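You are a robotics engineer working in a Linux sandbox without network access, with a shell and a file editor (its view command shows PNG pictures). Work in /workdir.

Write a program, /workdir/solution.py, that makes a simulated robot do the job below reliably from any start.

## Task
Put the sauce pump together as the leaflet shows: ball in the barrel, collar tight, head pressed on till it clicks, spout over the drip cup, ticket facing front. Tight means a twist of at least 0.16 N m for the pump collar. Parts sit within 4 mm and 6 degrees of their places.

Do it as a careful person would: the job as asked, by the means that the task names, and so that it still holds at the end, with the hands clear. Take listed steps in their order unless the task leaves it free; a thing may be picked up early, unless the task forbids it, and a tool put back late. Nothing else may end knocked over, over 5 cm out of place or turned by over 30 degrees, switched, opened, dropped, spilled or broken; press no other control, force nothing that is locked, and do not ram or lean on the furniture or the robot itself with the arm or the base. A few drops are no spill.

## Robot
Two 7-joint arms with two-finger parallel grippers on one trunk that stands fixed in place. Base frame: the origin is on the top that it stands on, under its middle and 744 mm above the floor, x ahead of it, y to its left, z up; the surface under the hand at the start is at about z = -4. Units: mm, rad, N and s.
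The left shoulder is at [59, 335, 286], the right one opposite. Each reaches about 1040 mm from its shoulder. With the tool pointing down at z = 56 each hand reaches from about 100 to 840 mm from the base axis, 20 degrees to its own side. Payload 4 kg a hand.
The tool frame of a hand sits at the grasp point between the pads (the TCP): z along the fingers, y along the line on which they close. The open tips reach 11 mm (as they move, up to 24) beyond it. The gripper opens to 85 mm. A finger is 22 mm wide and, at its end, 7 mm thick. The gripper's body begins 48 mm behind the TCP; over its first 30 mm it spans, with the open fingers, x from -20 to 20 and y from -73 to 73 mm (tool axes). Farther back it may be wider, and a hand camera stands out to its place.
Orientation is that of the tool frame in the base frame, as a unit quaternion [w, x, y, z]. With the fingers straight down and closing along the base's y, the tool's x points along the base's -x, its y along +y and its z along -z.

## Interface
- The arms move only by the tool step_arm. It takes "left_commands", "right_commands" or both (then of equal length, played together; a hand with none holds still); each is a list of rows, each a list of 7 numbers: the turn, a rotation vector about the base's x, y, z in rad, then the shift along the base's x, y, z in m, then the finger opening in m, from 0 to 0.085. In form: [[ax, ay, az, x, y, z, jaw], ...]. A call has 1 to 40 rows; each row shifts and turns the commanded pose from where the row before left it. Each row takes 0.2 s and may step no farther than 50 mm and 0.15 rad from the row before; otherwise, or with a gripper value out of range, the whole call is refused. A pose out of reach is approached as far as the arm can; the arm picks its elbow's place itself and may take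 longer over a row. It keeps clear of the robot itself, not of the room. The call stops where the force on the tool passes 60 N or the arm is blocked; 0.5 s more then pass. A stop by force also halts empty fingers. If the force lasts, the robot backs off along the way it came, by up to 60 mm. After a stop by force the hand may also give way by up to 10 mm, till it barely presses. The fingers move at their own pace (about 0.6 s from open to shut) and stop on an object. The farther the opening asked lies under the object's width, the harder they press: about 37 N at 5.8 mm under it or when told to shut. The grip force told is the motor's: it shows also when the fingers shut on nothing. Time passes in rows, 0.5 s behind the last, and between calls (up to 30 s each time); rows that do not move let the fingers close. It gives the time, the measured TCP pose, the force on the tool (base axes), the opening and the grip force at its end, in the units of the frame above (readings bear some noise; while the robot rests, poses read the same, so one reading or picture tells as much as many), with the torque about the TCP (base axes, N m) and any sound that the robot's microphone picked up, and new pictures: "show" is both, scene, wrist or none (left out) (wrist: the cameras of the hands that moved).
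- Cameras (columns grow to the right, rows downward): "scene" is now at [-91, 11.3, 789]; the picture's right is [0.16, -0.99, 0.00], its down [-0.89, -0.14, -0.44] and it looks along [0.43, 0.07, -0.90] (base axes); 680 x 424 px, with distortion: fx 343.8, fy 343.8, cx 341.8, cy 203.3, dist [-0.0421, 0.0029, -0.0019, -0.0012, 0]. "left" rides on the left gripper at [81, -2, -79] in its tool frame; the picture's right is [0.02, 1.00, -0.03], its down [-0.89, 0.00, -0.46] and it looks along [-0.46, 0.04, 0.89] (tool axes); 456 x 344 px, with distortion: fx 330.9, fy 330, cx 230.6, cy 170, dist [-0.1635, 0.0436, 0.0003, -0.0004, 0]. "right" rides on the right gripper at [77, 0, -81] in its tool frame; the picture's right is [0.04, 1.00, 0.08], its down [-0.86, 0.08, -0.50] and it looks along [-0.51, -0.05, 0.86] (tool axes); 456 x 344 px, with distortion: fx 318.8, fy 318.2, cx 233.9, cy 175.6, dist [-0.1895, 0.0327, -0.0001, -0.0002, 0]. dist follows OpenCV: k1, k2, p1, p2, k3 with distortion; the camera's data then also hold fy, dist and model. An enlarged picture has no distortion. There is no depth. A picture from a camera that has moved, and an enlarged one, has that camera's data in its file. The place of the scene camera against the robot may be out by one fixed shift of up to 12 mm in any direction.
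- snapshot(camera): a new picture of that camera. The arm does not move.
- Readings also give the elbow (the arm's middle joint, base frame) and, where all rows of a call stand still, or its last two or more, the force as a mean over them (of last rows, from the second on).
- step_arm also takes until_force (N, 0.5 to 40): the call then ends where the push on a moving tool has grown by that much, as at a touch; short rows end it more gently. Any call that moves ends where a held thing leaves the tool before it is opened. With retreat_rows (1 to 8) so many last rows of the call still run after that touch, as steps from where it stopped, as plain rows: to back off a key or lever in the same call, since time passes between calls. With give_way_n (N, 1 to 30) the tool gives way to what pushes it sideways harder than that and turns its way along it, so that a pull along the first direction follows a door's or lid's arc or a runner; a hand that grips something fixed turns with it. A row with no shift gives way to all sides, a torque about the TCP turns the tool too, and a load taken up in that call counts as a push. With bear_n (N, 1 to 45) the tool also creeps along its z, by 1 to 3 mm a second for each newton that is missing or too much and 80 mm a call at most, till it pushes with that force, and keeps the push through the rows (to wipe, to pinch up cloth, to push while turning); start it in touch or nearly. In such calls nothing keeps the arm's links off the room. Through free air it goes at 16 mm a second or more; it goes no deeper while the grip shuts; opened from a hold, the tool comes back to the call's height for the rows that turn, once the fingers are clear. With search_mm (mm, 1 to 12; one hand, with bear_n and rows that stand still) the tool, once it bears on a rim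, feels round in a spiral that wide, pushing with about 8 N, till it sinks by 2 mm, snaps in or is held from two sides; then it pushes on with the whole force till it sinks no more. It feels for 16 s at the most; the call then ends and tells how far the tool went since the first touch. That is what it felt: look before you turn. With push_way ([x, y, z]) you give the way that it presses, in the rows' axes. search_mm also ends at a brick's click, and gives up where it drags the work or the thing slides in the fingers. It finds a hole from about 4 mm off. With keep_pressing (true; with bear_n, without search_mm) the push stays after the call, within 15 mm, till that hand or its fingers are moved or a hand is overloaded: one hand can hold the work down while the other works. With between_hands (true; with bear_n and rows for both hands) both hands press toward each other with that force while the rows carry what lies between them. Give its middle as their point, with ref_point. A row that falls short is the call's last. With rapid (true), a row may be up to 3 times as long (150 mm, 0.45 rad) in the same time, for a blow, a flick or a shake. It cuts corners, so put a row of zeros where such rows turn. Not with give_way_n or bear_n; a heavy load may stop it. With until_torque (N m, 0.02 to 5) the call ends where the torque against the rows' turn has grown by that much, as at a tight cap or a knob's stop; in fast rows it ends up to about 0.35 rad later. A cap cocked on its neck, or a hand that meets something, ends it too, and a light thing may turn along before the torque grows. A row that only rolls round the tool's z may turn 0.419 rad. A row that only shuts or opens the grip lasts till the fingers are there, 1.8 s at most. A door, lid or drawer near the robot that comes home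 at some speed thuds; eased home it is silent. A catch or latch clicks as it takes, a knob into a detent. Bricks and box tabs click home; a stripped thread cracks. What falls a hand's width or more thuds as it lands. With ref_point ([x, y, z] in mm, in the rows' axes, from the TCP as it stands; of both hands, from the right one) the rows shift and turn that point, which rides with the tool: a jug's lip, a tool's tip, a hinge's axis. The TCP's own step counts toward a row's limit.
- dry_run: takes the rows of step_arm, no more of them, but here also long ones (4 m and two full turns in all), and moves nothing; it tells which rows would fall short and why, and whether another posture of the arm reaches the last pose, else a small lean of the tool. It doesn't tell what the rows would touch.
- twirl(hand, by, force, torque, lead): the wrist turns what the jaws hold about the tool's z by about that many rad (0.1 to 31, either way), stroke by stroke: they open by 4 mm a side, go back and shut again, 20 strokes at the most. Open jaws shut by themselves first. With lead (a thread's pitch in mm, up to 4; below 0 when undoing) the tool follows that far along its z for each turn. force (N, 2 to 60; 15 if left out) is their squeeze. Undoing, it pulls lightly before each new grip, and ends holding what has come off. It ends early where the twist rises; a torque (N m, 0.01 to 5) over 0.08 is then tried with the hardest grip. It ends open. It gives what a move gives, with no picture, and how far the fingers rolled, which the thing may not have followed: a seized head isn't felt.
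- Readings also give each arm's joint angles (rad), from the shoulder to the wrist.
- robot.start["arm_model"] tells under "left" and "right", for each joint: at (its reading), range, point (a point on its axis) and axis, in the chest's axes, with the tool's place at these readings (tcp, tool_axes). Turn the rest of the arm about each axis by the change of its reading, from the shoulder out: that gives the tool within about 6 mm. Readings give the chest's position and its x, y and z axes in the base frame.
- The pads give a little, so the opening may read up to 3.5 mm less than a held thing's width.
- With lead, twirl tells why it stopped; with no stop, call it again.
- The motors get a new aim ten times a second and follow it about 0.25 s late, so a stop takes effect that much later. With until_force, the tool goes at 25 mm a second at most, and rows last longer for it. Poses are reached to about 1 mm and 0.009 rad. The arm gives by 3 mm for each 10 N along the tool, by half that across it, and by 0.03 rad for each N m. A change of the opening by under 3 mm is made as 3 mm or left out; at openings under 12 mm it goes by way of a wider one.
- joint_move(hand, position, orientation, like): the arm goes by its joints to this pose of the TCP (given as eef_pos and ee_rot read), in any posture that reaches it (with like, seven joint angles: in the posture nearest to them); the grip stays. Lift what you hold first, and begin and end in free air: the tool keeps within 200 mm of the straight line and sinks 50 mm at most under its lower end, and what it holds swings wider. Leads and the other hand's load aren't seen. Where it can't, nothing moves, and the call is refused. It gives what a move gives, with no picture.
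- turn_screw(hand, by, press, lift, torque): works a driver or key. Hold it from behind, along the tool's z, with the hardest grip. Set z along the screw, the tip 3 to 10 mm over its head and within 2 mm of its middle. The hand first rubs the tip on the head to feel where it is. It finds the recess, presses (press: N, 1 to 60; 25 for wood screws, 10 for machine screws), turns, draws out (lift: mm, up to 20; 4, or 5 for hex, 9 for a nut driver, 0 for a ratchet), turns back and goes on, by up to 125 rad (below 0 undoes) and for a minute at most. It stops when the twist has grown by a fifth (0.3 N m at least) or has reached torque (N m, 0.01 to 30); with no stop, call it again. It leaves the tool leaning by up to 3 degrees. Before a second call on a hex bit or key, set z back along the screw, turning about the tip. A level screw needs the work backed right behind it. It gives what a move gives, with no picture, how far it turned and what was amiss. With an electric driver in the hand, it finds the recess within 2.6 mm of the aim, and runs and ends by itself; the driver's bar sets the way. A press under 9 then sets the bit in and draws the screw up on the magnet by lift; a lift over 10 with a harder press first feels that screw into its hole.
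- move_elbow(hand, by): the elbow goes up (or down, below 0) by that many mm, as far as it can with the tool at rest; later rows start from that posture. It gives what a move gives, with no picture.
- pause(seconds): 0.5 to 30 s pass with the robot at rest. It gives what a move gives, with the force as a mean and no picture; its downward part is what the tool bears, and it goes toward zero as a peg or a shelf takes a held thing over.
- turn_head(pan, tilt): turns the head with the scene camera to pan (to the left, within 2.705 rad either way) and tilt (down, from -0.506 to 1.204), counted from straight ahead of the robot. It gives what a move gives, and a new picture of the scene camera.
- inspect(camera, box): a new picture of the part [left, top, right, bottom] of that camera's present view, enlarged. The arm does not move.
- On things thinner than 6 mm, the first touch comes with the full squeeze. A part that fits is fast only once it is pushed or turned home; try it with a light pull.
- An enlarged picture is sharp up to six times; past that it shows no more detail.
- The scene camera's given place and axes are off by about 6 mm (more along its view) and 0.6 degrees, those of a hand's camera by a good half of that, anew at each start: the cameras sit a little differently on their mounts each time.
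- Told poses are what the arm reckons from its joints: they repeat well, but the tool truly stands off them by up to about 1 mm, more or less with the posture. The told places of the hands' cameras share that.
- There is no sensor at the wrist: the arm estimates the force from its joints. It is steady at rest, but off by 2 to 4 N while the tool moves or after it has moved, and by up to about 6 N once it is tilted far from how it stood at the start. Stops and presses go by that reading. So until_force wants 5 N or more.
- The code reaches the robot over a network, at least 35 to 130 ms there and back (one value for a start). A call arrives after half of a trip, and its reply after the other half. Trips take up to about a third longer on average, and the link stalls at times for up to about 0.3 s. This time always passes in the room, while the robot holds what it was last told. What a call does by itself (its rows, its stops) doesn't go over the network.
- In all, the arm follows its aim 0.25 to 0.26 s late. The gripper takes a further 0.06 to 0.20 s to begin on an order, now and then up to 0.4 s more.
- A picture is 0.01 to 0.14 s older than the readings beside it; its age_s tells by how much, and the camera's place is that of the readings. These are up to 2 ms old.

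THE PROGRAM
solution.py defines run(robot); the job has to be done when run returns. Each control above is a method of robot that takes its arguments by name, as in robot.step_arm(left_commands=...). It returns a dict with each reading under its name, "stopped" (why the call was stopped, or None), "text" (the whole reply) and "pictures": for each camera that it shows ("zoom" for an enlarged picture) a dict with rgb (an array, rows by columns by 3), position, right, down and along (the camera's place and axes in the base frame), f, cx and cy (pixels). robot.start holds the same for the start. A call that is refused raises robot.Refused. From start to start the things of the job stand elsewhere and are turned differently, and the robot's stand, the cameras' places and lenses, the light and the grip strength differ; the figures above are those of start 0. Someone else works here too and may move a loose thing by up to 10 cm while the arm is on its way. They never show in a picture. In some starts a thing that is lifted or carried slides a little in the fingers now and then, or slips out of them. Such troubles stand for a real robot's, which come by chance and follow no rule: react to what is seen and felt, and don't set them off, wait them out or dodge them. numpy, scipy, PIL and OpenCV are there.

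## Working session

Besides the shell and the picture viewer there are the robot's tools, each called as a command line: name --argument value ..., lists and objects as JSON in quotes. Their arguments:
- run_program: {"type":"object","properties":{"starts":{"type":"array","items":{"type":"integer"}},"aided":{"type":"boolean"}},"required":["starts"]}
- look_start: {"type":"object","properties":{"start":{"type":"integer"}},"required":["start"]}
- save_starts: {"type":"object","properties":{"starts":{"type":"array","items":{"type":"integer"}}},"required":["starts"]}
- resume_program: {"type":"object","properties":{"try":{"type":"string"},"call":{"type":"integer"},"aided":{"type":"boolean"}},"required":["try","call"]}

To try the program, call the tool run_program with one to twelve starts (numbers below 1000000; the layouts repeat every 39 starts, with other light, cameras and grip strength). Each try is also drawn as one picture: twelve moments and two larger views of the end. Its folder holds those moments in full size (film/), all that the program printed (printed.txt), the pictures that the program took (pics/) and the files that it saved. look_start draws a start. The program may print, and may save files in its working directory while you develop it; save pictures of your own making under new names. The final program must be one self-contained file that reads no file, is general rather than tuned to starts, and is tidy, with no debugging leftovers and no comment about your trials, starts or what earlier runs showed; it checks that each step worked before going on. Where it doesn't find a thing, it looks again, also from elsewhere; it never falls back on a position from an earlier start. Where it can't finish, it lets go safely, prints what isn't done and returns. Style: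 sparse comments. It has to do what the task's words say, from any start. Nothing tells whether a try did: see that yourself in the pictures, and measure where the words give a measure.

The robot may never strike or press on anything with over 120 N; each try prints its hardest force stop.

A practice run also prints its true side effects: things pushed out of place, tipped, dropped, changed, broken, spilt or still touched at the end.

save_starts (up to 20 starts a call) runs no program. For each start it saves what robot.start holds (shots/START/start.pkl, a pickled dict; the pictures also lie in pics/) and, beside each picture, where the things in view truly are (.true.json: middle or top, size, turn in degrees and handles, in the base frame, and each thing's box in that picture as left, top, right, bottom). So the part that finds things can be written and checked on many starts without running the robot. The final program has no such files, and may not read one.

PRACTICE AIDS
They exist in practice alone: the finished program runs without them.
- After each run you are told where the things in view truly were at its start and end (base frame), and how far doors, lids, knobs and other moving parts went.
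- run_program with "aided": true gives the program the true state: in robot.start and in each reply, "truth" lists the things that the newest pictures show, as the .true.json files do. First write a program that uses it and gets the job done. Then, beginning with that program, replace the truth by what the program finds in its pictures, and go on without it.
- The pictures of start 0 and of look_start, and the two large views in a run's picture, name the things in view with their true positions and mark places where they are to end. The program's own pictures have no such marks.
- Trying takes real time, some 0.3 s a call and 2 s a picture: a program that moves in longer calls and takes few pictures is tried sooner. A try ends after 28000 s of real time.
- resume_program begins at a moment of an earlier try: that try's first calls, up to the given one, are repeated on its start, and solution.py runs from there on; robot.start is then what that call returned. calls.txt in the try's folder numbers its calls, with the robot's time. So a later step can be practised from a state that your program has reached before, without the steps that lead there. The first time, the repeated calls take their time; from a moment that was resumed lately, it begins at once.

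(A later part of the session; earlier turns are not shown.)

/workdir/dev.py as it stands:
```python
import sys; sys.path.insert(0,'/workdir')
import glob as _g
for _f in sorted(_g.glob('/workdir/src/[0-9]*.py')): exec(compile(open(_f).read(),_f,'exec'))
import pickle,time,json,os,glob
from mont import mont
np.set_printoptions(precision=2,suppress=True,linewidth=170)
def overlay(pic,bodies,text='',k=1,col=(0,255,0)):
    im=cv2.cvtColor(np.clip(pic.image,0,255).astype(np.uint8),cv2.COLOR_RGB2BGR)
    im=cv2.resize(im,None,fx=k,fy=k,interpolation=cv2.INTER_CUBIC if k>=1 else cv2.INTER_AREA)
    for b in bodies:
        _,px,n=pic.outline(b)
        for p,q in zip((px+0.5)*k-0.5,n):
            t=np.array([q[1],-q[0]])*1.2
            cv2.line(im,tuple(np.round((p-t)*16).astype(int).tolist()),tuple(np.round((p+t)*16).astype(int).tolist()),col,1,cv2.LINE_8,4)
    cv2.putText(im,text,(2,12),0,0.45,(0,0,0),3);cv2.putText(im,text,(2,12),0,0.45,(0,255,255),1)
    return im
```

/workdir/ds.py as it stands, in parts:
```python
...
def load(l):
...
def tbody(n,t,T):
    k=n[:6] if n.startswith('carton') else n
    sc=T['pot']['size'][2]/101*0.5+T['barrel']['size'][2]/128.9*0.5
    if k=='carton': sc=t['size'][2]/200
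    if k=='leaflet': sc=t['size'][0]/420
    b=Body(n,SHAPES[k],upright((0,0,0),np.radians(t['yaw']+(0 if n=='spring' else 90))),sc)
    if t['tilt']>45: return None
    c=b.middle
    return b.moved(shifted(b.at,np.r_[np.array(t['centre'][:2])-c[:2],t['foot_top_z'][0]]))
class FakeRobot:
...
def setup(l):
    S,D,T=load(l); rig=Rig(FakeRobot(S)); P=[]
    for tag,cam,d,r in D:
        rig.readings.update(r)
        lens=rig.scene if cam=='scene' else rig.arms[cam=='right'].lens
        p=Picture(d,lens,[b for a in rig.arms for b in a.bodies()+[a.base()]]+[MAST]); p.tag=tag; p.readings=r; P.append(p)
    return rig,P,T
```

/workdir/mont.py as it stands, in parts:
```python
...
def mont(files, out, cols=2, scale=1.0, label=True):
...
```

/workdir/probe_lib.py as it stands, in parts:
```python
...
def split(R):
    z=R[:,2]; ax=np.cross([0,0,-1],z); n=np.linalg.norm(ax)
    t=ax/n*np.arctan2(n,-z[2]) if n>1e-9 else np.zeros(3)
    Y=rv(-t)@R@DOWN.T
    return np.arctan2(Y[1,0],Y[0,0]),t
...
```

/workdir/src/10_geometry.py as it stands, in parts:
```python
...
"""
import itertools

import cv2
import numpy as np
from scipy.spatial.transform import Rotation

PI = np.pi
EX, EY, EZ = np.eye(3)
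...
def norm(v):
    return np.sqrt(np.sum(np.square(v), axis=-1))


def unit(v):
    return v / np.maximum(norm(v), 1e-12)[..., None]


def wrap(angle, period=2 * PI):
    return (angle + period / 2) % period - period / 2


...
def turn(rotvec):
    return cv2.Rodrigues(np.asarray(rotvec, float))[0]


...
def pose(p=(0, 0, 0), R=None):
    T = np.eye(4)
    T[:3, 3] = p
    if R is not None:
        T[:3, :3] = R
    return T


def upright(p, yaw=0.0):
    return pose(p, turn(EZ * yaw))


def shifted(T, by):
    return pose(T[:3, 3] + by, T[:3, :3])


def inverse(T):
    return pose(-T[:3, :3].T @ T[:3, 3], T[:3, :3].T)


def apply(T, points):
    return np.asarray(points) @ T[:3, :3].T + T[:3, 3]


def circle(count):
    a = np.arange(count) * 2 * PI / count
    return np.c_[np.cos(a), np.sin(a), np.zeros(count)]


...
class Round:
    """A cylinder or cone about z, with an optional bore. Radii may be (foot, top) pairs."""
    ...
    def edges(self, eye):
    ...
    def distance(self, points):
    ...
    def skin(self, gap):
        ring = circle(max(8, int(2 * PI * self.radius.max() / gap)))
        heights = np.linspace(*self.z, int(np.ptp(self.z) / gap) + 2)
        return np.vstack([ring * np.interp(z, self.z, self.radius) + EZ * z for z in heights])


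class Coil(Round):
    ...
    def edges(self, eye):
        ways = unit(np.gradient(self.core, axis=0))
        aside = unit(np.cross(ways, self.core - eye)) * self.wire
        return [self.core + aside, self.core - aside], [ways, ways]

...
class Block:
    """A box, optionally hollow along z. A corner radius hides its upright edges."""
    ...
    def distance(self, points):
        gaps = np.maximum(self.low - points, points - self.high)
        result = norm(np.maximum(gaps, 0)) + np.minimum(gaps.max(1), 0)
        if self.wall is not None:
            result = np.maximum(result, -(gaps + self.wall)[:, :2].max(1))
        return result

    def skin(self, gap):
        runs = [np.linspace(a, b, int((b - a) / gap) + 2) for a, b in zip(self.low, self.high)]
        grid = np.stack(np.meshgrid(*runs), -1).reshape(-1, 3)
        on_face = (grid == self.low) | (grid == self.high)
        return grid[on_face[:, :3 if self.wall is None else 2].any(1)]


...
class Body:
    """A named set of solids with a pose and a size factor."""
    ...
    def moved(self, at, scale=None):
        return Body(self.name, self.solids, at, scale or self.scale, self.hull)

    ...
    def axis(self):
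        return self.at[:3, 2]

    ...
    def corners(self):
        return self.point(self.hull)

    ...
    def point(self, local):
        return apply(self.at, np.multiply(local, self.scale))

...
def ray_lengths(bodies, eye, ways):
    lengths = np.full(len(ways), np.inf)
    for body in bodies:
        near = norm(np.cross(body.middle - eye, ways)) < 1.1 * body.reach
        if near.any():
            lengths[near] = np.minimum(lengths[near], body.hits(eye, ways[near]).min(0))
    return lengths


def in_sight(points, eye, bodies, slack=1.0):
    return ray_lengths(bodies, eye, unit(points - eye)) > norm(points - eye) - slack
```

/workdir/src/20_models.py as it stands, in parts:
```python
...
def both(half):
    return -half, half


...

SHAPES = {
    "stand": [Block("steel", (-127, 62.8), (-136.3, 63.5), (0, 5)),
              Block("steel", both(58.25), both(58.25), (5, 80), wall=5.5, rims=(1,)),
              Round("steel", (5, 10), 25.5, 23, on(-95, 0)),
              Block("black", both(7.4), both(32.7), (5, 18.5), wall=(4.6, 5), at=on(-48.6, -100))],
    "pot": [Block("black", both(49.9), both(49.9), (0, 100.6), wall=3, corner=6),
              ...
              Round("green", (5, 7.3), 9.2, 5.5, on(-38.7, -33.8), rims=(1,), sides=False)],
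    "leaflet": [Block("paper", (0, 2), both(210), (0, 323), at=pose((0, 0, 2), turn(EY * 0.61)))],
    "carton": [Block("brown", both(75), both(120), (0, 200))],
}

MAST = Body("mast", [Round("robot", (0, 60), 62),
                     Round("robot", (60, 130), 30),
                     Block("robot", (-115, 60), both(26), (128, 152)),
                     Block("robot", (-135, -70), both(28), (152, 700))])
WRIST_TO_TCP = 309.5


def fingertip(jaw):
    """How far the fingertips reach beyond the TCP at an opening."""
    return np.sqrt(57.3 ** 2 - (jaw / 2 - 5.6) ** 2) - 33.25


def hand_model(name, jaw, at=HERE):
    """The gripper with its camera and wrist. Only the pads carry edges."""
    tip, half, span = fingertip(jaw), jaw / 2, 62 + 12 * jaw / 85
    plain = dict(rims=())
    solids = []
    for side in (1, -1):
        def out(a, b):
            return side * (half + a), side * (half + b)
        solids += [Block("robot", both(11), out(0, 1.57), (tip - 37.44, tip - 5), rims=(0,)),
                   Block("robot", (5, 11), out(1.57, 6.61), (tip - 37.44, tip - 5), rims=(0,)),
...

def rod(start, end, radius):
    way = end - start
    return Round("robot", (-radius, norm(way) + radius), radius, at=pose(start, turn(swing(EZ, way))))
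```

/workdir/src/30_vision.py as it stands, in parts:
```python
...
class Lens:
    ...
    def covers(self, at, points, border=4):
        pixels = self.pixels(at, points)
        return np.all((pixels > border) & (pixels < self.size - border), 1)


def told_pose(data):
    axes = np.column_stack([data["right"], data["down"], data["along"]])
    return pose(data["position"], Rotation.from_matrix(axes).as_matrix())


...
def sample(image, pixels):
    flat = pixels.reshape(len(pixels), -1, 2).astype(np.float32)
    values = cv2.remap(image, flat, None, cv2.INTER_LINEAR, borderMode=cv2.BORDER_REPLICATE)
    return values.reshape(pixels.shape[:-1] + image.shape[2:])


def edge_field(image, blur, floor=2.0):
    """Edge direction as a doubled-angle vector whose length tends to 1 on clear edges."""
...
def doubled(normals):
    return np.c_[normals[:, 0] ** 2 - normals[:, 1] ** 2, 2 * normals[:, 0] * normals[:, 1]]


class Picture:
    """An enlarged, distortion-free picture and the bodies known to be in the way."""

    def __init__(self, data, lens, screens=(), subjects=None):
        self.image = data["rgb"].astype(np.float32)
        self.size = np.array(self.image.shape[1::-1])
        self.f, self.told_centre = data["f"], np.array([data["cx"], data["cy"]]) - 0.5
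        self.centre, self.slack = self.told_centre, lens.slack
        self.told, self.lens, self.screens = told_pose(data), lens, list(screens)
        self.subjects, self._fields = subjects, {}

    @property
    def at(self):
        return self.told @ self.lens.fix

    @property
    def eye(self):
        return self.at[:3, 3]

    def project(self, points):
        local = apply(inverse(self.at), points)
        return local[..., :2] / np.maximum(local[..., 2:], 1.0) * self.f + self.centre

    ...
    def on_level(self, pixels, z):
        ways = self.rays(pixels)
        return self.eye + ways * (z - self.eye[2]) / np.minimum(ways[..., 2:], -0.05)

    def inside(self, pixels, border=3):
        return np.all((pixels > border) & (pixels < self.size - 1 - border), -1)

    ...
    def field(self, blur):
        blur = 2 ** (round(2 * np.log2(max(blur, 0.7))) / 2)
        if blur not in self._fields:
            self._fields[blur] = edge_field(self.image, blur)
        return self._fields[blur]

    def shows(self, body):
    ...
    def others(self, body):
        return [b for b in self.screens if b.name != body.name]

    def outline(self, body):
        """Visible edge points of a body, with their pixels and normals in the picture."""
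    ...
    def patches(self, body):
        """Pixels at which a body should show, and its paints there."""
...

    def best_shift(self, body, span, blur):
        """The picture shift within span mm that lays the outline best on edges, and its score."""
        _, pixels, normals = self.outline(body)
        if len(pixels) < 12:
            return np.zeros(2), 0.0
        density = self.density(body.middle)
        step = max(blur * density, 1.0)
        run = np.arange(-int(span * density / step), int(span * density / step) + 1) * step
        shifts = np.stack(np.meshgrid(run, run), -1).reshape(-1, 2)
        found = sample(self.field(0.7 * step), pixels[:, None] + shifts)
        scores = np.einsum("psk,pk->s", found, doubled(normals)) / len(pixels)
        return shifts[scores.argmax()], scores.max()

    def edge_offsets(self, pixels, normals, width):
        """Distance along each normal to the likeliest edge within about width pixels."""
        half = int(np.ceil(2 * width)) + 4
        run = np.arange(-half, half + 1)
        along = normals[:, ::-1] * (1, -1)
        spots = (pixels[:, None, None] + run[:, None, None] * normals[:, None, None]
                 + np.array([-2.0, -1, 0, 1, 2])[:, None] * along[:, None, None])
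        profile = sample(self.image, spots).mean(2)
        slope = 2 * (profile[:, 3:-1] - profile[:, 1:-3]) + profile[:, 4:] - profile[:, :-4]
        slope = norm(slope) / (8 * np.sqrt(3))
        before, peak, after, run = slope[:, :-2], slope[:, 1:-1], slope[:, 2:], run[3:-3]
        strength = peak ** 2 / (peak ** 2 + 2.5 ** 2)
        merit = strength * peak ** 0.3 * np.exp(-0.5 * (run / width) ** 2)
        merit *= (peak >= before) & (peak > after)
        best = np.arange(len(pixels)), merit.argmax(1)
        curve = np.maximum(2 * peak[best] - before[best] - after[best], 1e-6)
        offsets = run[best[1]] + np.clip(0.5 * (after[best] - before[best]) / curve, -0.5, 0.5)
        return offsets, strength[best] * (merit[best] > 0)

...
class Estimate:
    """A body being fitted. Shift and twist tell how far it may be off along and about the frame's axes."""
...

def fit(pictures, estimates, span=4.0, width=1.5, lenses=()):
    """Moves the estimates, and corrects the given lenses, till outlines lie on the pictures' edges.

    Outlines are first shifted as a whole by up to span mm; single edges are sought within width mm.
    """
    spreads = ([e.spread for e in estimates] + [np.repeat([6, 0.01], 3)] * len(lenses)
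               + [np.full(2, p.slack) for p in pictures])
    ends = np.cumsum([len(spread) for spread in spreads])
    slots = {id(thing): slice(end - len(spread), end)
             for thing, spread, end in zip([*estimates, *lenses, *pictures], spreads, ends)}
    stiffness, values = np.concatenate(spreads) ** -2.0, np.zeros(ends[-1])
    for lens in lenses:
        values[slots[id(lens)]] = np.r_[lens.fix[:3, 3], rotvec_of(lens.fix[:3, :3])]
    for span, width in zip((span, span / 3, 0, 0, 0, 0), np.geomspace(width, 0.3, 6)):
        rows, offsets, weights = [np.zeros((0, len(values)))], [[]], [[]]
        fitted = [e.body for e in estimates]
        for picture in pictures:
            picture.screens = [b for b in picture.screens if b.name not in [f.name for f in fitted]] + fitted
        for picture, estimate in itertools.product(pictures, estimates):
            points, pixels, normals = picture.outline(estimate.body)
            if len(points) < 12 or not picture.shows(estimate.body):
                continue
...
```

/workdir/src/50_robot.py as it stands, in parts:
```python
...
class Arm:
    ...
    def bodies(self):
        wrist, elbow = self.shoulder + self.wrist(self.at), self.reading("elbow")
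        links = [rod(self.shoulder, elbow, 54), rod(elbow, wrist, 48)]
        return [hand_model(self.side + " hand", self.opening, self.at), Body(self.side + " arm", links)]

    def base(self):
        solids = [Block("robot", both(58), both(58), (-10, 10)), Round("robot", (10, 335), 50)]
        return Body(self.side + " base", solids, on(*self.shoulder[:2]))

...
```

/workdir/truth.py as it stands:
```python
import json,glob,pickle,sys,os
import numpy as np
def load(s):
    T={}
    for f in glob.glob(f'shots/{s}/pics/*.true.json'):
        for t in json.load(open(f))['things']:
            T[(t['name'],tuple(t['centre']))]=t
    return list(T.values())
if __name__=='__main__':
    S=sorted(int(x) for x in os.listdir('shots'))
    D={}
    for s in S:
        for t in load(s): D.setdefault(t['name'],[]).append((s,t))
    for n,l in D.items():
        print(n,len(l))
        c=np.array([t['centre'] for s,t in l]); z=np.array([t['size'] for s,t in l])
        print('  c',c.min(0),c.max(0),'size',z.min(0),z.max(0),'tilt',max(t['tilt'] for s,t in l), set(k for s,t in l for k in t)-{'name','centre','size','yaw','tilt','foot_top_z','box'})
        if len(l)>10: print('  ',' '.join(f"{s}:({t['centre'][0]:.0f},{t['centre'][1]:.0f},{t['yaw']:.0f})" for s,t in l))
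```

View /workdir/v/a.png

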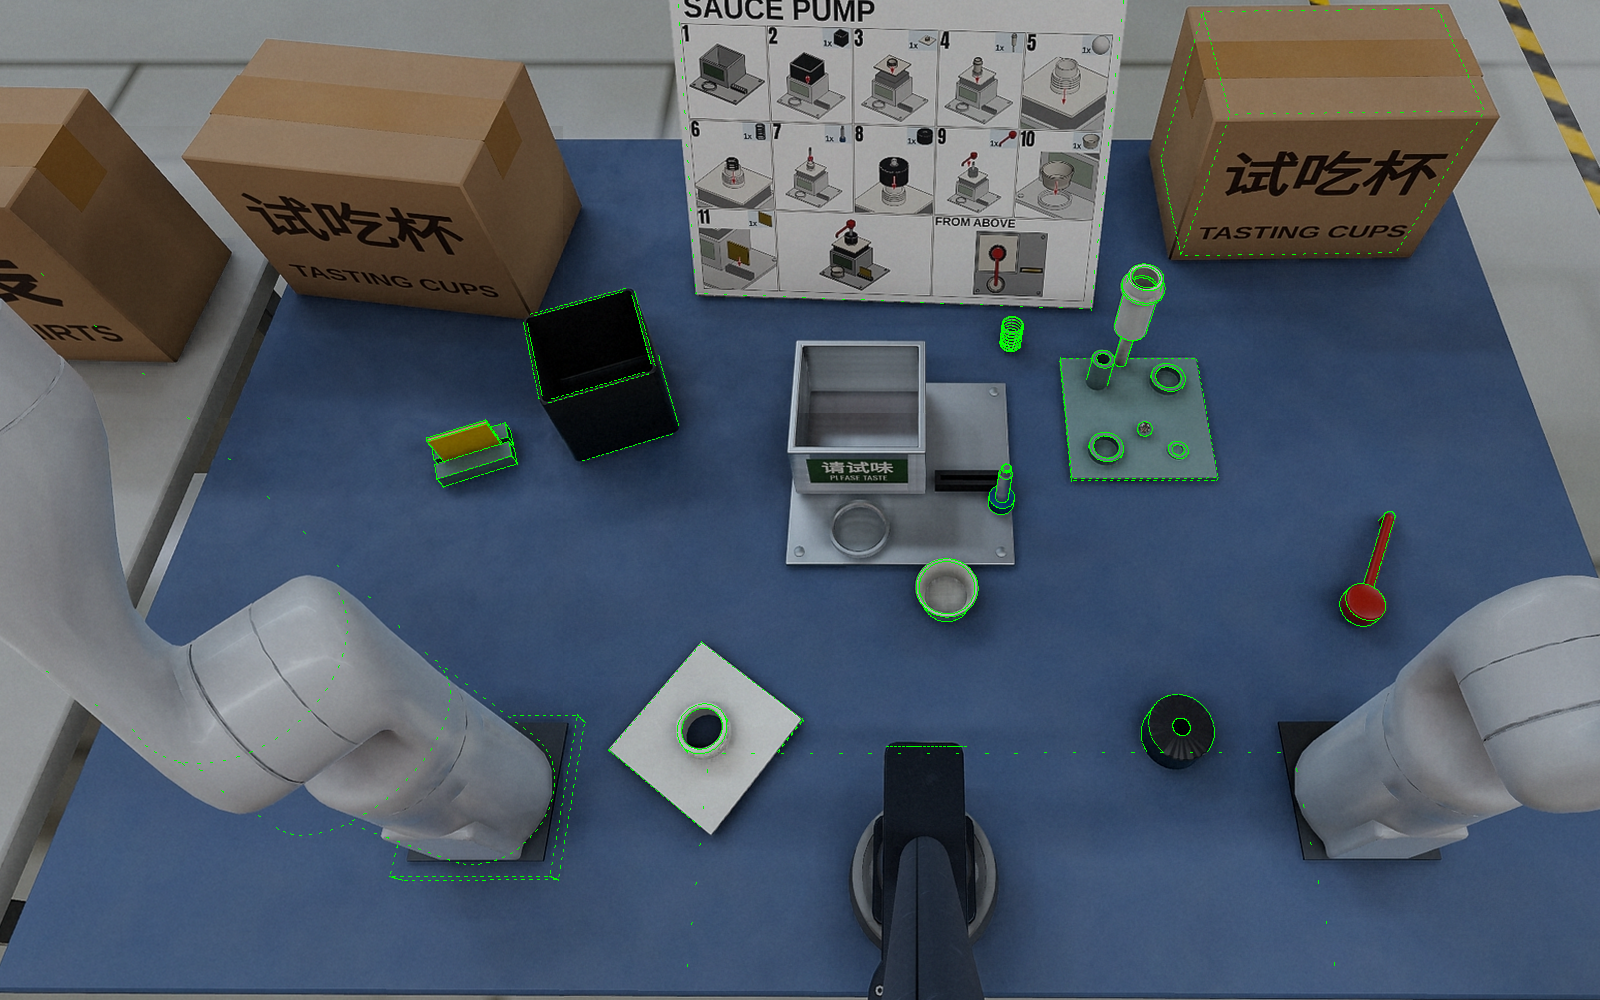

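```bash
cd /workdir && python3 - <<'E'
s=open('src/20_models.py').read()
a=s.index('MAST = '); b=s.index('WRIST_TO_TCP')
s=s[:a]+'''MAST = Body("mast", [Round("robot", (0, 60), 62),
                     Round("robot", (60, 130), 30),
                     Block("robot", (-115, 60), both(26), (128, 152)),
                     rod(np.array([-22, 0, 160]), np.array([-150, 0, 620]), 22)])
'''+s[b:]
a=s.index('def rod('); rod=s[a:]; s=s[:a]
s=s.replace('SHAPES = {',rod+'SHAPES = {')
open('src/20_models.py','w').write(s)
s=open('src/50_robot.py').read()
s=s.replace('[Block("robot", both(58), both(58), (-10, 10)), Round("robot", (10, 335), 50)]','[Block("robot", both(49), both(49), (-10, 6)), Round("robot", (6, 340), 49)]')
open('src/50_robot.py','w').write(s)
E
python3 t5.py >/dev/null; python3 - <<'E'
from ds import *
print([tuple(np.round(np.array(load(l)[2]['leaflet']['size'])/(420,192,265),2).tolist()) for l in range(8)])
O=pickle.load(open('col.pkl','rb'))
def feat(v):
    g=np.log(v+8); return np.c_[g[:,0]-g[:,2],g[:,1]-(g[:,0]+g[:,2])/2,g.mean(1)]
tab={(l,i):np.median(feat(v),0) for l,i,n,a,v in O if n=='table'}
D={}
for l,i,n,a,v in O:
    f=feat(v); m=np.median(f,0); D.setdefault((n[:6],a),[]).append(np.r_[m[:2],m-tab[l,i],(np.percentile(f,84,0)-np.percentile(f,16,0))/2,i])
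print('name: warm(lo med hi) green | rel. table warm, green, lum | spread')
for k,v in sorted(D.items(),key=lambda a:a[0][::-1]):
    v=np.array(v); q=np.percentile(v,[2,50,98],0)
    print('%-7s%-7s'%k,len(v),' | '.join('%.2f %.2f %.2f'%tuple(q[:,j]) for j in range(5)),'||',q[1,5:8])
E
```

```text
[(1.03, 1.03, 1.03), (0.99, 0.99, 0.99), (1.0, 1.0, 1.0), (0.94, 0.94, 0.94), (1.08, 1.08, 1.08), (0.95, 0.96, 0.95), (1.02, 1.03, 1.02), (1.02, 1.02, 1.02)]
name: warm(lo med hi) green | rel. table warm, green, lum | spread
collar black   79 -0.48 -0.03 0.12 | -0.06 -0.01 0.05 | -0.00 0.37 0.54 | -0.13 -0.03 0.05 | -1.47 -0.80 -0.20 || [0.21 0.03 0.54]
pot    black   65 -0.28 -0.06 0.04 | -0.04 -0.00 0.04 | 0.11 0.33 0.49 | -0.12 -0.04 0.06 | -2.18 -1.79 -1.43 || [0.14 0.05 0.48]
plunge blue    73 -1.68 -1.12 0.06 | -0.02 0.13 0.43 | -1.13 -0.67 0.39 | -0.08 0.08 0.41 | -1.17 -0.57 0.07 || [0.29 0.09 0.34]
carton brown   69 0.52 0.69 0.93 | 0.00 0.09 0.19 | 0.90 1.12 1.41 | -0.05 0.04 0.13 | -0.70 -0.26 0.02 || [0.12 0.03 0.27]
ball   chrome  68 -0.14 -0.01 0.13 | -0.02 0.03 0.12 | 0.28 0.39 0.57 | -0.10 -0.00 0.10 | -0.17 0.01 0.19 || [0.14 0.06 0.19]
plunge chrome  59 -0.12 -0.01 0.10 | -0.06 -0.01 0.06 | 0.29 0.40 0.57 | -0.12 -0.02 0.04 | -0.23 0.31 0.71 || [0.03 0.01 0.17]
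board  green   85 -0.24 -0.14 0.00 | 0.04 0.10 0.17 | 0.14 0.27 0.42 | -0.01 0.07 0.14 | -0.04 0.20 0.39 || [0.02 0.01 0.15]
rest   green   49 -0.26 -0.13 -0.03 | 0.05 0.10 0.17 | 0.16 0.26 0.41 | -0.01 0.08 0.15 | -0.50 -0.14 0.15 || [0.09 0.02 0.36]
plunge mirror  73 -0.73 -0.38 0.04 | -0.05 0.02 0.10 | -0.29 -0.01 0.42 | -0.12 -0.00 0.11 | -0.80 -0.38 0.15 || [0.23 0.03 0.26]
leafle paper   58 -0.01 0.09 0.18 | -0.05 -0.00 0.07 | 0.38 0.50 0.67 | -0.12 -0.02 0.04 | 0.14 0.44 0.68 || [0.03 0.01 0.26]
head   red     61 0.88 1.34 2.45 | -0.89 -0.42 -0.10 | 1.21 1.79 2.92 | -1.03 -0.44 -0.18 | -1.02 -0.57 -0.23 || [0.55 0.17 0.39]
table  table   100 -0.60 -0.41 -0.24 | -0.10 0.04 0.13 | 0.00 0.00 0.00 | 0.00 0.00 0.00 | 0.00 0.00 0.00 || [0.22 0.02 0.15]
barrel white   72 -0.05 0.06 0.19 | -0.04 0.01 0.07 | 0.35 0.46 0.64 | -0.11 -0.01 0.07 | 0.03 0.32 0.52 || [0.04 0.01 0.31]
cup    white   75 -0.05 0.06 0.21 | -0.04 0.01 0.08 | 0.35 0.46 0.66 | -0.11 -0.01 0.07 | 0.01 0.24 0.46 || [0.05 0.01 0.25]
lid    white   70 -0.06 0.04 0.11 | -0.05 0.01 0.07 | 0.32 0.43 0.61 | -0.11 -0.02 0.06 | 0.39 0.61 0.80 || [0.01 0.01 0.1 ]
spring wire    79 -0.15 -0.04 0.12 | -0.05 -0.02 0.06 | 0.25 0.36 0.55 | -0.12 -0.03 0.05 | -0.16 0.10 0.33 || [0.04 0.01 0.27]
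ticket yellow  50 0.57 1.12 2.74 | 0.20 0.46 1.14 | 0.89 1.53 3.25 | 0.16 0.40 1.15 | -0.75 -0.41 0.20 || [0.43 0.19 0.38]
```

```bash
cd /workdir && python3 - <<'E'
s=open('src/10_geometry.py').read()
s=s.replace("import itertools\n","import itertools\nfrom collections import namedtuple\nfrom functools import cached_property\n")
for n in('corners','middle','reach'): s=s.replace(f"    @property\n    def {n}(",f"    @cached_property\n    def {n}(")
s=s.replace('''        near = norm(np.cross(body.middle - eye, ways)) < 1.1 * body.reach
''','''        toward = body.middle - eye
        near = toward @ toward - (ways @ toward) ** 2 < 1.2 * body.reach ** 2
''')
open('src/10_geometry.py','w').write(s)
s=open('src/30_vision.py').read()
s=s.replace('''class Picture:''','''def ramp(values, zero, one):
    return np.clip((values - zero) / (one - zero), 0, 1)


def paint_rules(image):
    """For each paint, a function that maps how well each pixel matches it.

    Colours are taken relative to the blue table and to the grey things in the same picture.
    """
    red, green, blue = cv2.split(np.log(cv2.GaussianBlur(image, (0, 0), 0.8) + 8))
    warm, tint, light = red - blue, green - (red + blue) / 2, (red + green + blue) / 3

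    def typical(values, where, otherwise):
        values = values[::4, ::4][where[::4, ::4]]
        return float(np.median(values)) if len(values) > 50 else otherwise

    table = warm < -0.2
    light -= typical(light, table, light.mean())
    grey = (np.abs(warm - 0.07) < 0.15) & (np.abs(tint) < 0.09) & (light > 0)
    warm -= typical(warm, grey, 0.05)
    tint -= typical(tint, grey, 0.0)
    cool, slope = warm / typical(warm, table, -0.45), tint / np.maximum(warm, 0.1)
    busy = cv2.GaussianBlur(np.abs(light - cv2.GaussianBlur(light, (0, 0), 2)), (0, 0), 2)
    return {
        "table": lambda: ramp(cool, 0.5, 0.7) * ramp(cool, 2.0, 1.6) * ramp(light, -1.1, -0.7),
        "white": lambda: ramp(np.abs(cool), 0.4, 0.2) * ramp(tint, 0.08, 0.04) * ramp(light, -0.5, 0),
        "paper": lambda: ramp(np.abs(cool), 0.4, 0.2),
        "steel": lambda: ramp(np.abs(cool - 0.1), 0.55, 0.3) * ramp(tint, 0.08, 0.04) * ramp(light, -1.2, -0.7),
        "black": lambda: ramp(light, -0.15, -0.6) * ramp(warm, 0.4, 0.2),
        "blue": lambda: ramp(cool, 1.2, 1.8),
        "green": lambda: ramp(np.abs(cool - 0.45), 0.42, 0.25) * ramp(tint, 0.03, 0.07),
        "brown": lambda: ramp(warm, 0.2, 0.4) * ramp(np.abs(slope - 0.12), 0.22, 0.15),
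        "yellow": lambda: ramp(warm, 0.15, 0.35) * ramp(slope, 0.22, 0.3),
        "red": lambda: ramp(warm, 0.25, 0.5) * ramp(slope, -0.03, -0.1),
        "chrome": lambda: ramp(np.abs(cool), 0.9, 0.5) * ramp(busy, 0.01, 0.04) * ramp(light, -1, -0.6),
        "wire": lambda: ramp(np.abs(cool), 0.9, 0.5) * ramp(busy, 0.02, 0.06) * ramp(light, -1, -0.6),
    }


class Picture:''')
s=s.replace("self.subjects, self._fields = subjects, {}","self.subjects, self._maps = subjects, {}")
s=s.replace('''        if blur not in self._fields:
            self._fields[blur] = edge_field(self.image, blur)
        return self._fields[blur]
''','''        if blur not in self._maps:
            self._maps[blur] = edge_field(self.image, blur)
        return self._maps[blur]

    @cached_property
    def rules(self):
        return paint_rules(self.image)

    def paint(self, name):
        if name not in self._maps:
            self._maps[name] = self.rules[name]()
        return self._maps[name]
''')
a=s.index('    def best_shift'); b=s.index('    def edge_offsets')
s=s[:a]+'''    def best_shift(self, body, span, blur, coloured=False):
        """The picture shift within span mm that matches the body best, and its score."""
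        _, pixels, normals = self.outline(body)
        if len(pixels) < 12:
            return np.zeros(2), 0.0
        density, skip = self.density(body.middle), len(pixels) // 150 + 1
        step = max(blur * density, 1.0)
        run = np.arange(-int(span * density / step), int(span * density / step) + 1) * step
        shifts = np.stack(np.meshgrid(run, run), -1).reshape(-1, 2)
        found = sample(self.field(0.7 * step), pixels[::skip, None] + shifts)
        scores = np.einsum("psk,pk->s", found, doubled(normals[::skip])) / len(found)
        if coloured:
            pixels, paints = self.patches(body)
            matches = [sample(self.paint(paint), pixels[paints == paint][::2, None] + shifts)
                       for paint in self.rules if paint in paints]
            scores *= np.vstack(matches).mean(0) if matches else 0
        return shifts[scores.argmax()], scores.max()

    def share_seen(self, body):
        points = body.edges(self.eye)[0]
        return len(self.outline(body)[0]) / max(in_sight(points, self.eye, [body]).sum(), 1)

    def score(self, body, blur=0.6, coloured=False):
        return self.best_shift(body, 0, blur, coloured)[1]

'''+s[b:]
open('src/30_vision.py','w').write(s)
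s=open('src/20_models.py').read()
s=s.replace('''    "carton": [Block("brown", both(75), both(120), (0, 200))],
}
''','''    "carton": [Block("brown", both(75), both(120), (0, 200))],
}

# How a thing is found: a paint that shows in a spot of some radius round an anchor point, the search span and
# step, its turn symmetry (0 is round) and the turns from upright into the other ways that it can lie.
Looks = namedtuple("Looks", "paint anchor radius span step symmetry lying")
LOOKS = {
    "leaflet": Looks("paper", (30, 0, 40), 60, 110, 7, 1, []),
    "carton": Looks("brown", (0, 0, 100), 90, 70, 7, 2, []),
    "stand": Looks("steel", (-25, -25, 30), 70, 50, 3.5, 1, []),
    "board": Looks("green", (0, 0, 5), 50, 25, 2.5, 1, []),
    "rest": Looks("green", (0, 0, 10), 20, 16, 1.7, 2, []),
    "pot": Looks("black", (0, 0, 50), 45, 25, 2.5, 4, [EY * PI / 2]),
    "lid": Looks("white", (0, 0, 10), 40, 30, 2.5, 4, [EY * PI]),
    "barrel": Looks("white", (0, 0, 90), 12, 24, 1.7, 0, [EY * 1.51]),
    "ball": Looks("chrome", (0, 0, 6.65), 4, 12, 0.9, 0, []),
    "spring": Looks("wire", (0, 0, 17), 9, 14, 1.3, 0, [EY * PI / 2]),
    "plunger": Looks("blue", (0, 0, 7), 8, 14, 1.3, 0, [EY * 1.69]),
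    "collar": Looks("black", (0, 0, 15), 20, 20, 1.7, 0, [EY * PI, EY * PI / 2]),
    "head": Looks("red", (0, 0, 17), 13, 10, 2.0, 1, [EX * PI, EX * PI / 2, EX * -PI / 2]),
    "cup": Looks("white", (0, 0, 12), 20, 24, 1.7, 0, [EY * PI, EY * 1.37]),
    "ticket": Looks("yellow", (0, 0, 25), 8, 18, 1.3, 2, [EY * PI / 2]),
}
''')
open('src/20_models.py','w').write(s)
E
cat > src/40_world.py <<'E'
# ---------------------------------------------------------------- what stands on the table

CELL = 2.0
GRID = np.stack(np.meshgrid(np.arange(-160, 1000, CELL), np.arange(-800, 900, CELL), [0.0], indexing="ij"), -1)[:, :, 0]


def at_cells(chart, points):
    index = np.round((points[..., :2] - GRID[0, 0, :2]) / CELL).astype(int)
    return chart[tuple(np.clip(index, 0, np.array(chart.shape) - 1).T)]


def peaks(chart, spacing, least):
    """Grid points at the highest values of a chart, best first and some way apart."""
    skip = max(int(spacing / CELL / 5), 1)
    values, points = chart[::skip, ::skip].ravel(), GRID[::skip, ::skip].reshape(-1, 3)
    order = np.argsort(-values)[:np.sum(values > least)]
    points = points[order]
    while len(points):
        yield points[0]
        points = points[np.abs(points - points[0]).max(1) > spacing]


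class World:
    def __init__(self):
        self.table, self.scale, self.bodies = -5.0, 1.0, {}
        self.margin = None

    def __getitem__(self, name):
        return self.bodies[name]

    def put(self, body):
        self.bodies[body.name] = body

    def without(self, *names):
        return [body for body in self.bodies.values() if body.name not in names]

    def chart(self, picture, paint, height):
        pixels = picture.project(GRID + EZ * (self.table + height))
        return sample(picture.paint(paint), pixels) * picture.inside(pixels)

    def map_table(self, picture):
        """Charts how far each place lies inside the table's edge."""
        mask = (self.chart(picture, "table", 0) > 0.5).astype(np.uint8)
        mask = cv2.morphologyEx(mask, cv2.MORPH_OPEN, np.ones((21, 21)))
        cv2.fillConvexPoly(mask, cv2.convexHull(cv2.findNonZero(mask)), 1)
        self.margin = CELL * (cv2.distanceTransform(mask, cv2.DIST_L2, 3) - cv2.distanceTransform(1 - mask, cv2.DIST_L2, 3))

    def overlaps(self, body, others):
        points = body.skin(max(body.reach / 6, 4))
        points += unit(body.middle - points) * min(0.25 * body.reach, 12)
        return any(np.mean(other.distance(points[points[:, 2] > self.table + 7]) < 0) > 0.1 for other in others
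                   if norm(other.middle - body.middle) < other.reach + body.reach)

    def matches(self, picture, name, turns=(0 * EZ,), floor=2.0, near=None):
        """Likely places of a thing in a picture, as (score, body), best first."""
        kind = name.split()[0]
        looks, model = LOOKS[kind], Body(name, SHAPES[kind], scale=self.scale)
        large = model.reach > 150
        picture.screens = picture.robot + self.without(name)
        guesses = []
        for lying in turns:
            body = model.moved(pose(R=turn(lying)))
            anchor = body.point(looks.anchor)
            height = anchor[2] - body.corners[:, 2].min() + floor
            symmetry = looks.symmetry if abs(body.axis[2]) > 0.99 else 1
            arc = 2 * PI * norm((body.corners - anchor)[:, :2]).max() / (2.2 * looks.step)
            yaws = np.linspace(0, 2 * PI / symmetry, int(arc / symmetry), endpoint=False) if symmetry else [0]
            if kind in ("leaflet", "stand"):
                yaws = yaws[np.abs(wrap(yaws)) < 1.4]
            chart = self.chart(picture, looks.paint, height) * (self.margin > (-400 if kind == "carton" else -10))
            chart = cv2.GaussianBlur(chart, (0, 0), 0.6 * looks.radius / CELL)
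            if near is not None:
                chart *= norm((GRID - near[0])[..., :2]) < near[1]
            spots = np.array(list(itertools.islice(peaks(chart, looks.span, 0.2), 400))).reshape(-1, 3)
            spots = spots + EZ * (self.table + height)
            spots = spots[in_sight(spots, picture.eye, picture.screens, 25)][:max(300 // len(yaws), 4)]
            for spot in spots:
                tries = [body.moved(upright(spot, yaw) @ shifted(body.at, -anchor)) for yaw in yaws]
                found = [(*picture.best_shift(b, looks.span, looks.step, True), b) for b in tries]
                shift, score, best = max(found, key=lambda entry: entry[1])
                way = picture.on_level(picture.project(spot) + shift, spot[2]) - spot
                guesses.append((score, best.moved(shifted(best.at, way))))
        results = []
        for _, body in sorted(guesses, key=lambda entry: -entry[0])[:6]:
            estimate = Estimate(body, (20, 20, 2), (0, 0, 0.2), 0.05 if large else 0.015)
            body, = fit([picture], [estimate], 2 * looks.step, 1.3 * looks.step, looks.step / 4)
            picture.centre = picture.told_centre
            if not self.overlaps(body, picture.others(body)):
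                score = picture.score(body, looks.step / 2, True) * min(1, picture.share_seen(body) / 0.7) ** 0.5
                results.append((score, body))
        return sorted(results, key=lambda entry: -entry[0])


E
python3 - <<'E'
s=open('/workdir/src/30_vision.py').read()
s=s.replace("def fit(pictures, estimates, span=4.0, width=1.5, lenses=()):","def fit(pictures, estimates, span=4.0, width=1.5, finest=0.3, lenses=()):").replace("np.geomspace(width, 0.3, 6)","np.geomspace(width, finest, 6)")
s=s.replace("def __init__(self, data, lens, screens=(), subjects=None):","def __init__(self, data, lens, robot=(), subjects=None):").replace("self.told, self.lens, self.screens = told_pose(data), lens, list(screens)","self.told, self.lens = told_pose(data), lens\n        self.robot, self.screens = list(robot), list(robot)")
open('/workdir/src/30_vision.py','w').write(s)
E
cat > t6.py <<'E'
from ds import *
ORDER=['leaflet','carton 1','carton 2','carton 3','stand','pot','lid','board','barrel','collar','head','cup','ticket','rest','plunger','spring','ball']
for l in map(int,sys.argv[1:]):
    rig,P,T=setup(l); p=P[0]; W=World(); W.map_table(p); TB={n:tbody(n,t,T) for n,t in T.items()}; o=[]
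    for n in ORDER:
        t0=time.time(); R=W.matches(p,n); dt=time.time()-t0
        if not R: o.append(f'{n[:4]} -'); continue
        s,b=R[0]; s2=max([r[0] for r in R if norm(r[1].middle-b.middle)>25],default=0)
        e=min([norm((t.middle-b.middle)[:2]) for k,t in TB.items() if t and k[:5]==n[:5]],default=0)
        o.append(f'{n[:4]} {s*100:.0f}/{s2*100:.0f}'+(f'!{e:.0f}' if e>25 else '')+(f'({dt:.0f}s)' if dt>2.5 else ''))
        if s>0.3:
            W.put(b)
            if n=='stand': W.scale=b.scale
    print(l,' '.join(o),flush=True)
    p.screens=p.robot+W.without(); cv2.imwrite(f'v/s{l}.png',overlay(p,W.without()))
E
time python3 t6.py 5 6
```

```text
5 leaf 60/36 cart 36/23 cart 23/23!1256 cart 23/23!1256 stan 74/14 pot 62/0 lid 87/36 boar 80/0(3s) barr 67/47 coll 79/32 head 85/0 cup 87/72 tick 56/29 rest 37/22!586 plun 56/0 spri 62/0 ball 58/58!84
6 leaf 32/31!231 cart 79/36!369 cart 36/29 cart 29/29!60 stan 78/24 pot 69/0 lid 84/47 boar 67/0(3s) barr 63/43 coll 78/0 head 78/0 cup 90/65 tick 59/8 rest 29/14!633 plun 66/0 spri 58/54!255 ball 53/0!163
real	0m54.004s
user	0m54.610s
sys	0m1.190s
```

```bash
cd /workdir && python3 - <<'E'
s=open('src/10_geometry.py').read()
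s=s.replace("from scipy.spatial.transform","from scipy.optimize import minimize\nfrom scipy.spatial.transform")
open('src/10_geometry.py','w').write(s)
s=open('src/20_models.py').read()
s=s.replace('''    "leaflet": Looks("paper", (30, 0, 40), 60, 110, 7, 1, []),
    "carton": Looks("brown", (0, 0, 100), 90, 70, 7, 2, []),
''','')
s=s.replace('''    "leaflet": [Block("paper", (0, 2), both(210), (0, 323), at=pose((0, 0, 2), turn(EY * 0.61)))],
    "carton": [Block("brown", both(75), both(120), (0, 200))],
''','')
s=s.replace('''def fingertip(jaw):''','''def leaflet_shape(stretch):
    return [Block("paper", (0, 2), both(210), (0, 323 * stretch), at=pose((-70, 0, 2), turn(EY * 0.61)))]


def carton_shape(stretch):
    return [Block("brown", both(75), both(120), (0, 200 * stretch))]


def fingertip(jaw):''')
open('src/20_models.py','w').write(s)
s=open('src/30_vision.py').read()
s=s.replace('''    def share_seen(self''','''    def blank(self, image, body, grow=0):
        """Zeroes the pixels of an image that a body covers."""
        for solid in body.solids:
            points = body.point(apply(solid.at, solid.skin(40)))
            points = points[apply(inverse(self.at), points)[:, 2] > 40]
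            if len(points):
                hull = cv2.convexHull(self.project(points).astype(np.int32))
                cv2.fillConvexPoly(image, hull, 0)
                cv2.polylines(image, [hull], True, 0, 1 + 2 * grow)

    def share_seen(self''')
open('src/30_vision.py','w').write(s)
s=open('src/40_world.py').read()
s=s.replace('''    def overlaps(self''','''    def silhouette(self, picture, votes, name, shape, yaws, give):
        """The upright box that covers the most votes in the picture, and the share that vote for it."""
        sums, corners = np.cumsum(cv2.blur(votes, (5, 5)), 1), Body(name, shape(1)).corners
        heat = cv2.blur(cv2.blur(votes[::4, ::4], (40, 40)), (20, 20))
        seed = picture.on_level(4.0 * np.array(cv2.minMaxLoc(heat)[3]), self.table + 100) - 100 * EZ
        run = np.linspace(0.01, 0.99, 50)[:, None, None]

        def placed(values):
            sizes = 1 + np.sin(values[3:]) * (0.1, give)
            return upright(seed + 60 * np.r_[values[:2], 0], values[2] / 2), *sizes

        def covered(values):
            at, scale, stretch = placed(values)
            pixels = picture.project(apply(at, corners * scale * (1, 1, stretch)))
            hull = cv2.convexHull(pixels.astype(np.float32))[:, 0]
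            sides = np.roll(hull, -1, 0) - hull
            return sample(sums, hull + run * sides).mean(0) @ sides[:, 1], cv2.contourArea(hull)

        def climb(start):
            options = dict(initial_simplex=start + 0.6 * np.eye(6, 5), xatol=0.02, fatol=50)
            return minimize(lambda values: -covered(values)[0], start, method="Nelder-Mead", options=options)

        best = climb(min((climb(np.array([0, 0, 2 * yaw, 0, 0])) for yaw in yaws), key=lambda r: r.fun).x).x
        at, scale, stretch = placed(best)
        return Body(name, shape(stretch), at, scale), np.divide(*covered(best))

    def find_obstacles(self, picture):
        """Finds the cartons and the leaflet."""
        paper, brown, table = (picture.paint(paint) for paint in ("paper", "brown", "table"))
        shown, over_table = np.pad(np.ones_like(paper)[4:-4, 4:-4], 4), np.zeros_like(paper)
        for body in picture.robot + [self["stand"]]:
            picture.blank(shown, body, 4)
        rim = picture.project(GRID[np.abs(self.margin - 4) < 2] + EZ * self.table)
        cv2.fillConvexPoly(over_table, cv2.convexHull(rim.astype(np.int32)), 1)
        votes = shown * (paper * over_table - table - brown)
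        votes[int(picture.project(self["stand"].point((-120, 0, 0)))[1]):] = 0
        self.put(self.silhouette(picture, votes, "leaflet", leaflet_shape, self["stand"].yaw + np.r_[-0.2, 0.2], 0)[0])
        picture.blank(shown, self["leaflet"])
        votes = brown - shown * (paper + table)
        for number in range(3):
            carton, share = self.silhouette(picture, votes, f"carton {number}", carton_shape, np.arange(6) * PI / 6, 0.18)
            picture.blank(votes, carton, 8)
            if share > 0.2:
                self.put(carton)

    def overlaps(self''')
s=s.replace('''        kind = name.split()[0]
        looks, model = LOOKS[kind], Body(name, SHAPES[kind], scale=self.scale)
        large = model.reach > 150
''','''        looks, model = LOOKS[name], Body(name, SHAPES[name], scale=self.scale)
''').replace('if kind in ("leaflet", "stand"):','if name == "stand":').replace('(self.margin > (-400 if kind == "carton" else -10))','(self.margin > -10)').replace('0.05 if large else 0.015','0.015')
open('src/40_world.py','w').write(s)
E
cat > t7.py <<'E'
from ds import *
ims=[]
for l in map(int,sys.argv[1:]):
    rig,P,T=setup(l); p=P[0]; W=World(); t0=time.time()
    B=[b for b in (tbody(n,t,T) for n,t in T.items() if n in('pot','lid','board','cup','collar','head','barrel')) if b]
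    fit([p],[Estimate(b,0.5,0.005) for b in B],span=22,width=4,lenses=[p.lens]); W.table=T['pot']['foot_top_z'][0]
    t0=time.time(); W.map_table(p)
    s,b=W.matches(p,'stand')[0]; W.put(b); t1=time.time(); W.find_obstacles(p); o=f'{l} stand {s:.2f} {b.scale:.3f}/{B[0].scale:.3f} {t1-t0:.1f}s {time.time()-t1:.1f}s '
    for b in W.without('stand'):
        c=fit([p],[Estimate(b,(20,20,1),(0,0,0.1),0.03)],5,5,1)[0]
        for n,t in T.items():
            if n[:6]==b.name[:6] and norm(b.middle-t['centre'])<120:
                o+=f'|{n[0]}{n[-1]} '+' '.join('%.0f,%.0f,%.0f'%(norm((x.middle-t['centre'])[:2]),np.degrees(wrap(x.yaw-np.radians(t['yaw']+90),PI)),x.corners[:,2].max()-t['foot_top_z'][1]) for x in(b,c))
    print(o,flush=True); p.screens=p.robot
    im=cv2.resize(p.image[...,::-1].astype(np.uint8),None,fx=.24,fy=.24,interpolation=cv2.INTER_AREA)
    for b in W.without():
        for q in p.outline(b)[1]*.24: cv2.circle(im,(int(q[0]),int(q[1])),0,(0,255,0))
    ims.append(im[:200])
mont(ims,'v/a.png',4)
E
python3 t7.py $(seq 0 19)
```

```text
0 stand 0.28 1.015/0.979 2.6s 0.3s |lt 102,7,-21 96,7,-23|cR 1,-0,-1 4,1,-1|cX 14,-0,-1 16,-1,-2|cL 1,0,-1 6,0,-2
1 stand 0.28 1.005/1.040 2.5s 0.4s |lt 32,5,-3 34,3,-5|cR 5,1,-7 16,0,-4|cL 4,0,-5 11,1,-0|cX 78,-90,-2 81,-88,-1
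2 stand 0.25 0.963/0.961 2.6s 0.4s |lt 33,-1,-17 34,-2,-16|cR 1,0,-2 0,0,-1
3 stand 0.25 1.036/0.979 2.7s 0.3s |lt 44,11,-1 44,12,-1|cL 4,0,0 13,-0,0|cR 3,0,-3 3,0,-3
4 stand 0.26 0.966/0.961 2.4s 0.3s |lt 50,8,-32 55,6,-38|cX 25,1,-4 27,0,-6|cR 9,-0,-12 19,-0,-7|cL 9,0,-16 10,0,-17
5 stand 0.25 0.992/0.988 2.3s 0.3s |lt 73,-83,16 79,-82,12|cR 2,0,-2 5,-1,-2
6 stand 0.78 1.012/1.018 2.8s 0.3s |lt 4,-0,5 2,-0,4|cR 4,-0,-5 18,-0,-6|cL 2,0,-3 4,0,-2
7 stand 0.25 1.017/1.040 2.8s 0.4s |cR 7,-0,-9 26,-0,-7|cL 1,0,-5 6,1,-2
8 stand 0.22 1.013/1.022 2.9s 0.4s |lt 21,4,-14 21,3,-17|cL 3,-0,2 9,-0,2|cX 30,1,-1 32,-0,-2|cR 10,-1,-14 15,-1,-14
9 stand 0.26 0.992/0.970 2.8s 0.3s |lt 115,19,-25 114,19,-26|cR 4,-0,-5 6,0,-3
10 stand 0.26 1.007/0.979 2.8s 0.3s |lt 14,-1,3 5,-1,2|cL 11,1,-15 25,2,-12|cR 17,-1,20 21,-1,21
11 stand 0.23 0.992/1.022 2.4s 0.4s |lt 72,-1,-10 64,0,-8|cL 0,-0,-0 9,-0,-1|cR 1,0,-0 8,0,-1
12 stand 0.81 1.013/1.018 2.3s 0.3s |lt 1,1,5 1,0,5|cR 2,-0,-1 3,-0,-1|cL 1,0,-2 1,-0,-2
13 stand 0.23 1.020/1.031 2.4s 0.3s |lt 69,-80,11 65,-80,12|cR 1,0,-1 3,1,-1|cL 3,0,-4 8,-0,-3
14 stand 0.24 1.019/0.970 2.4s 0.3s |lt 36,3,-5 37,3,-6|cL 12,1,-16 22,3,-11|cR 4,-1,3 7,-2,1
15 stand 0.27 0.979/0.961 2.3s 0.3s |lt 2,-0,6 3,0,6|cX 37,0,-3 33,0,-3|cL 2,1,-4 5,2,-1|cR 1,-0,1 8,-0,1
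16 stand 0.77 0.985/0.988 2.4s 0.4s |lt 2,-0,5 5,-1,5|cR 4,0,5 11,0,5|cL 5,0,5 15,-1,3|cX 8,1,-1 17,0,3
17 stand 0.24 1.002/0.983 2.4s 0.3s |lt 92,-19,-16 90,-18,-18|cL 7,-0,-13 6,1,-13|cR 8,0,-13 8,-1,-13
18 stand 0.24 1.011/0.961 2.5s 0.3s |lt 38,-4,-33 38,-4,-36|cR 2,0,0 9,0,-0|cL 1,1,0 8,0,0
19 stand 0.28 0.986/0.970 2.4s 0.3s |lt 17,-3,3 5,-0,3|cR 8,-0,10 29,-0,4
```

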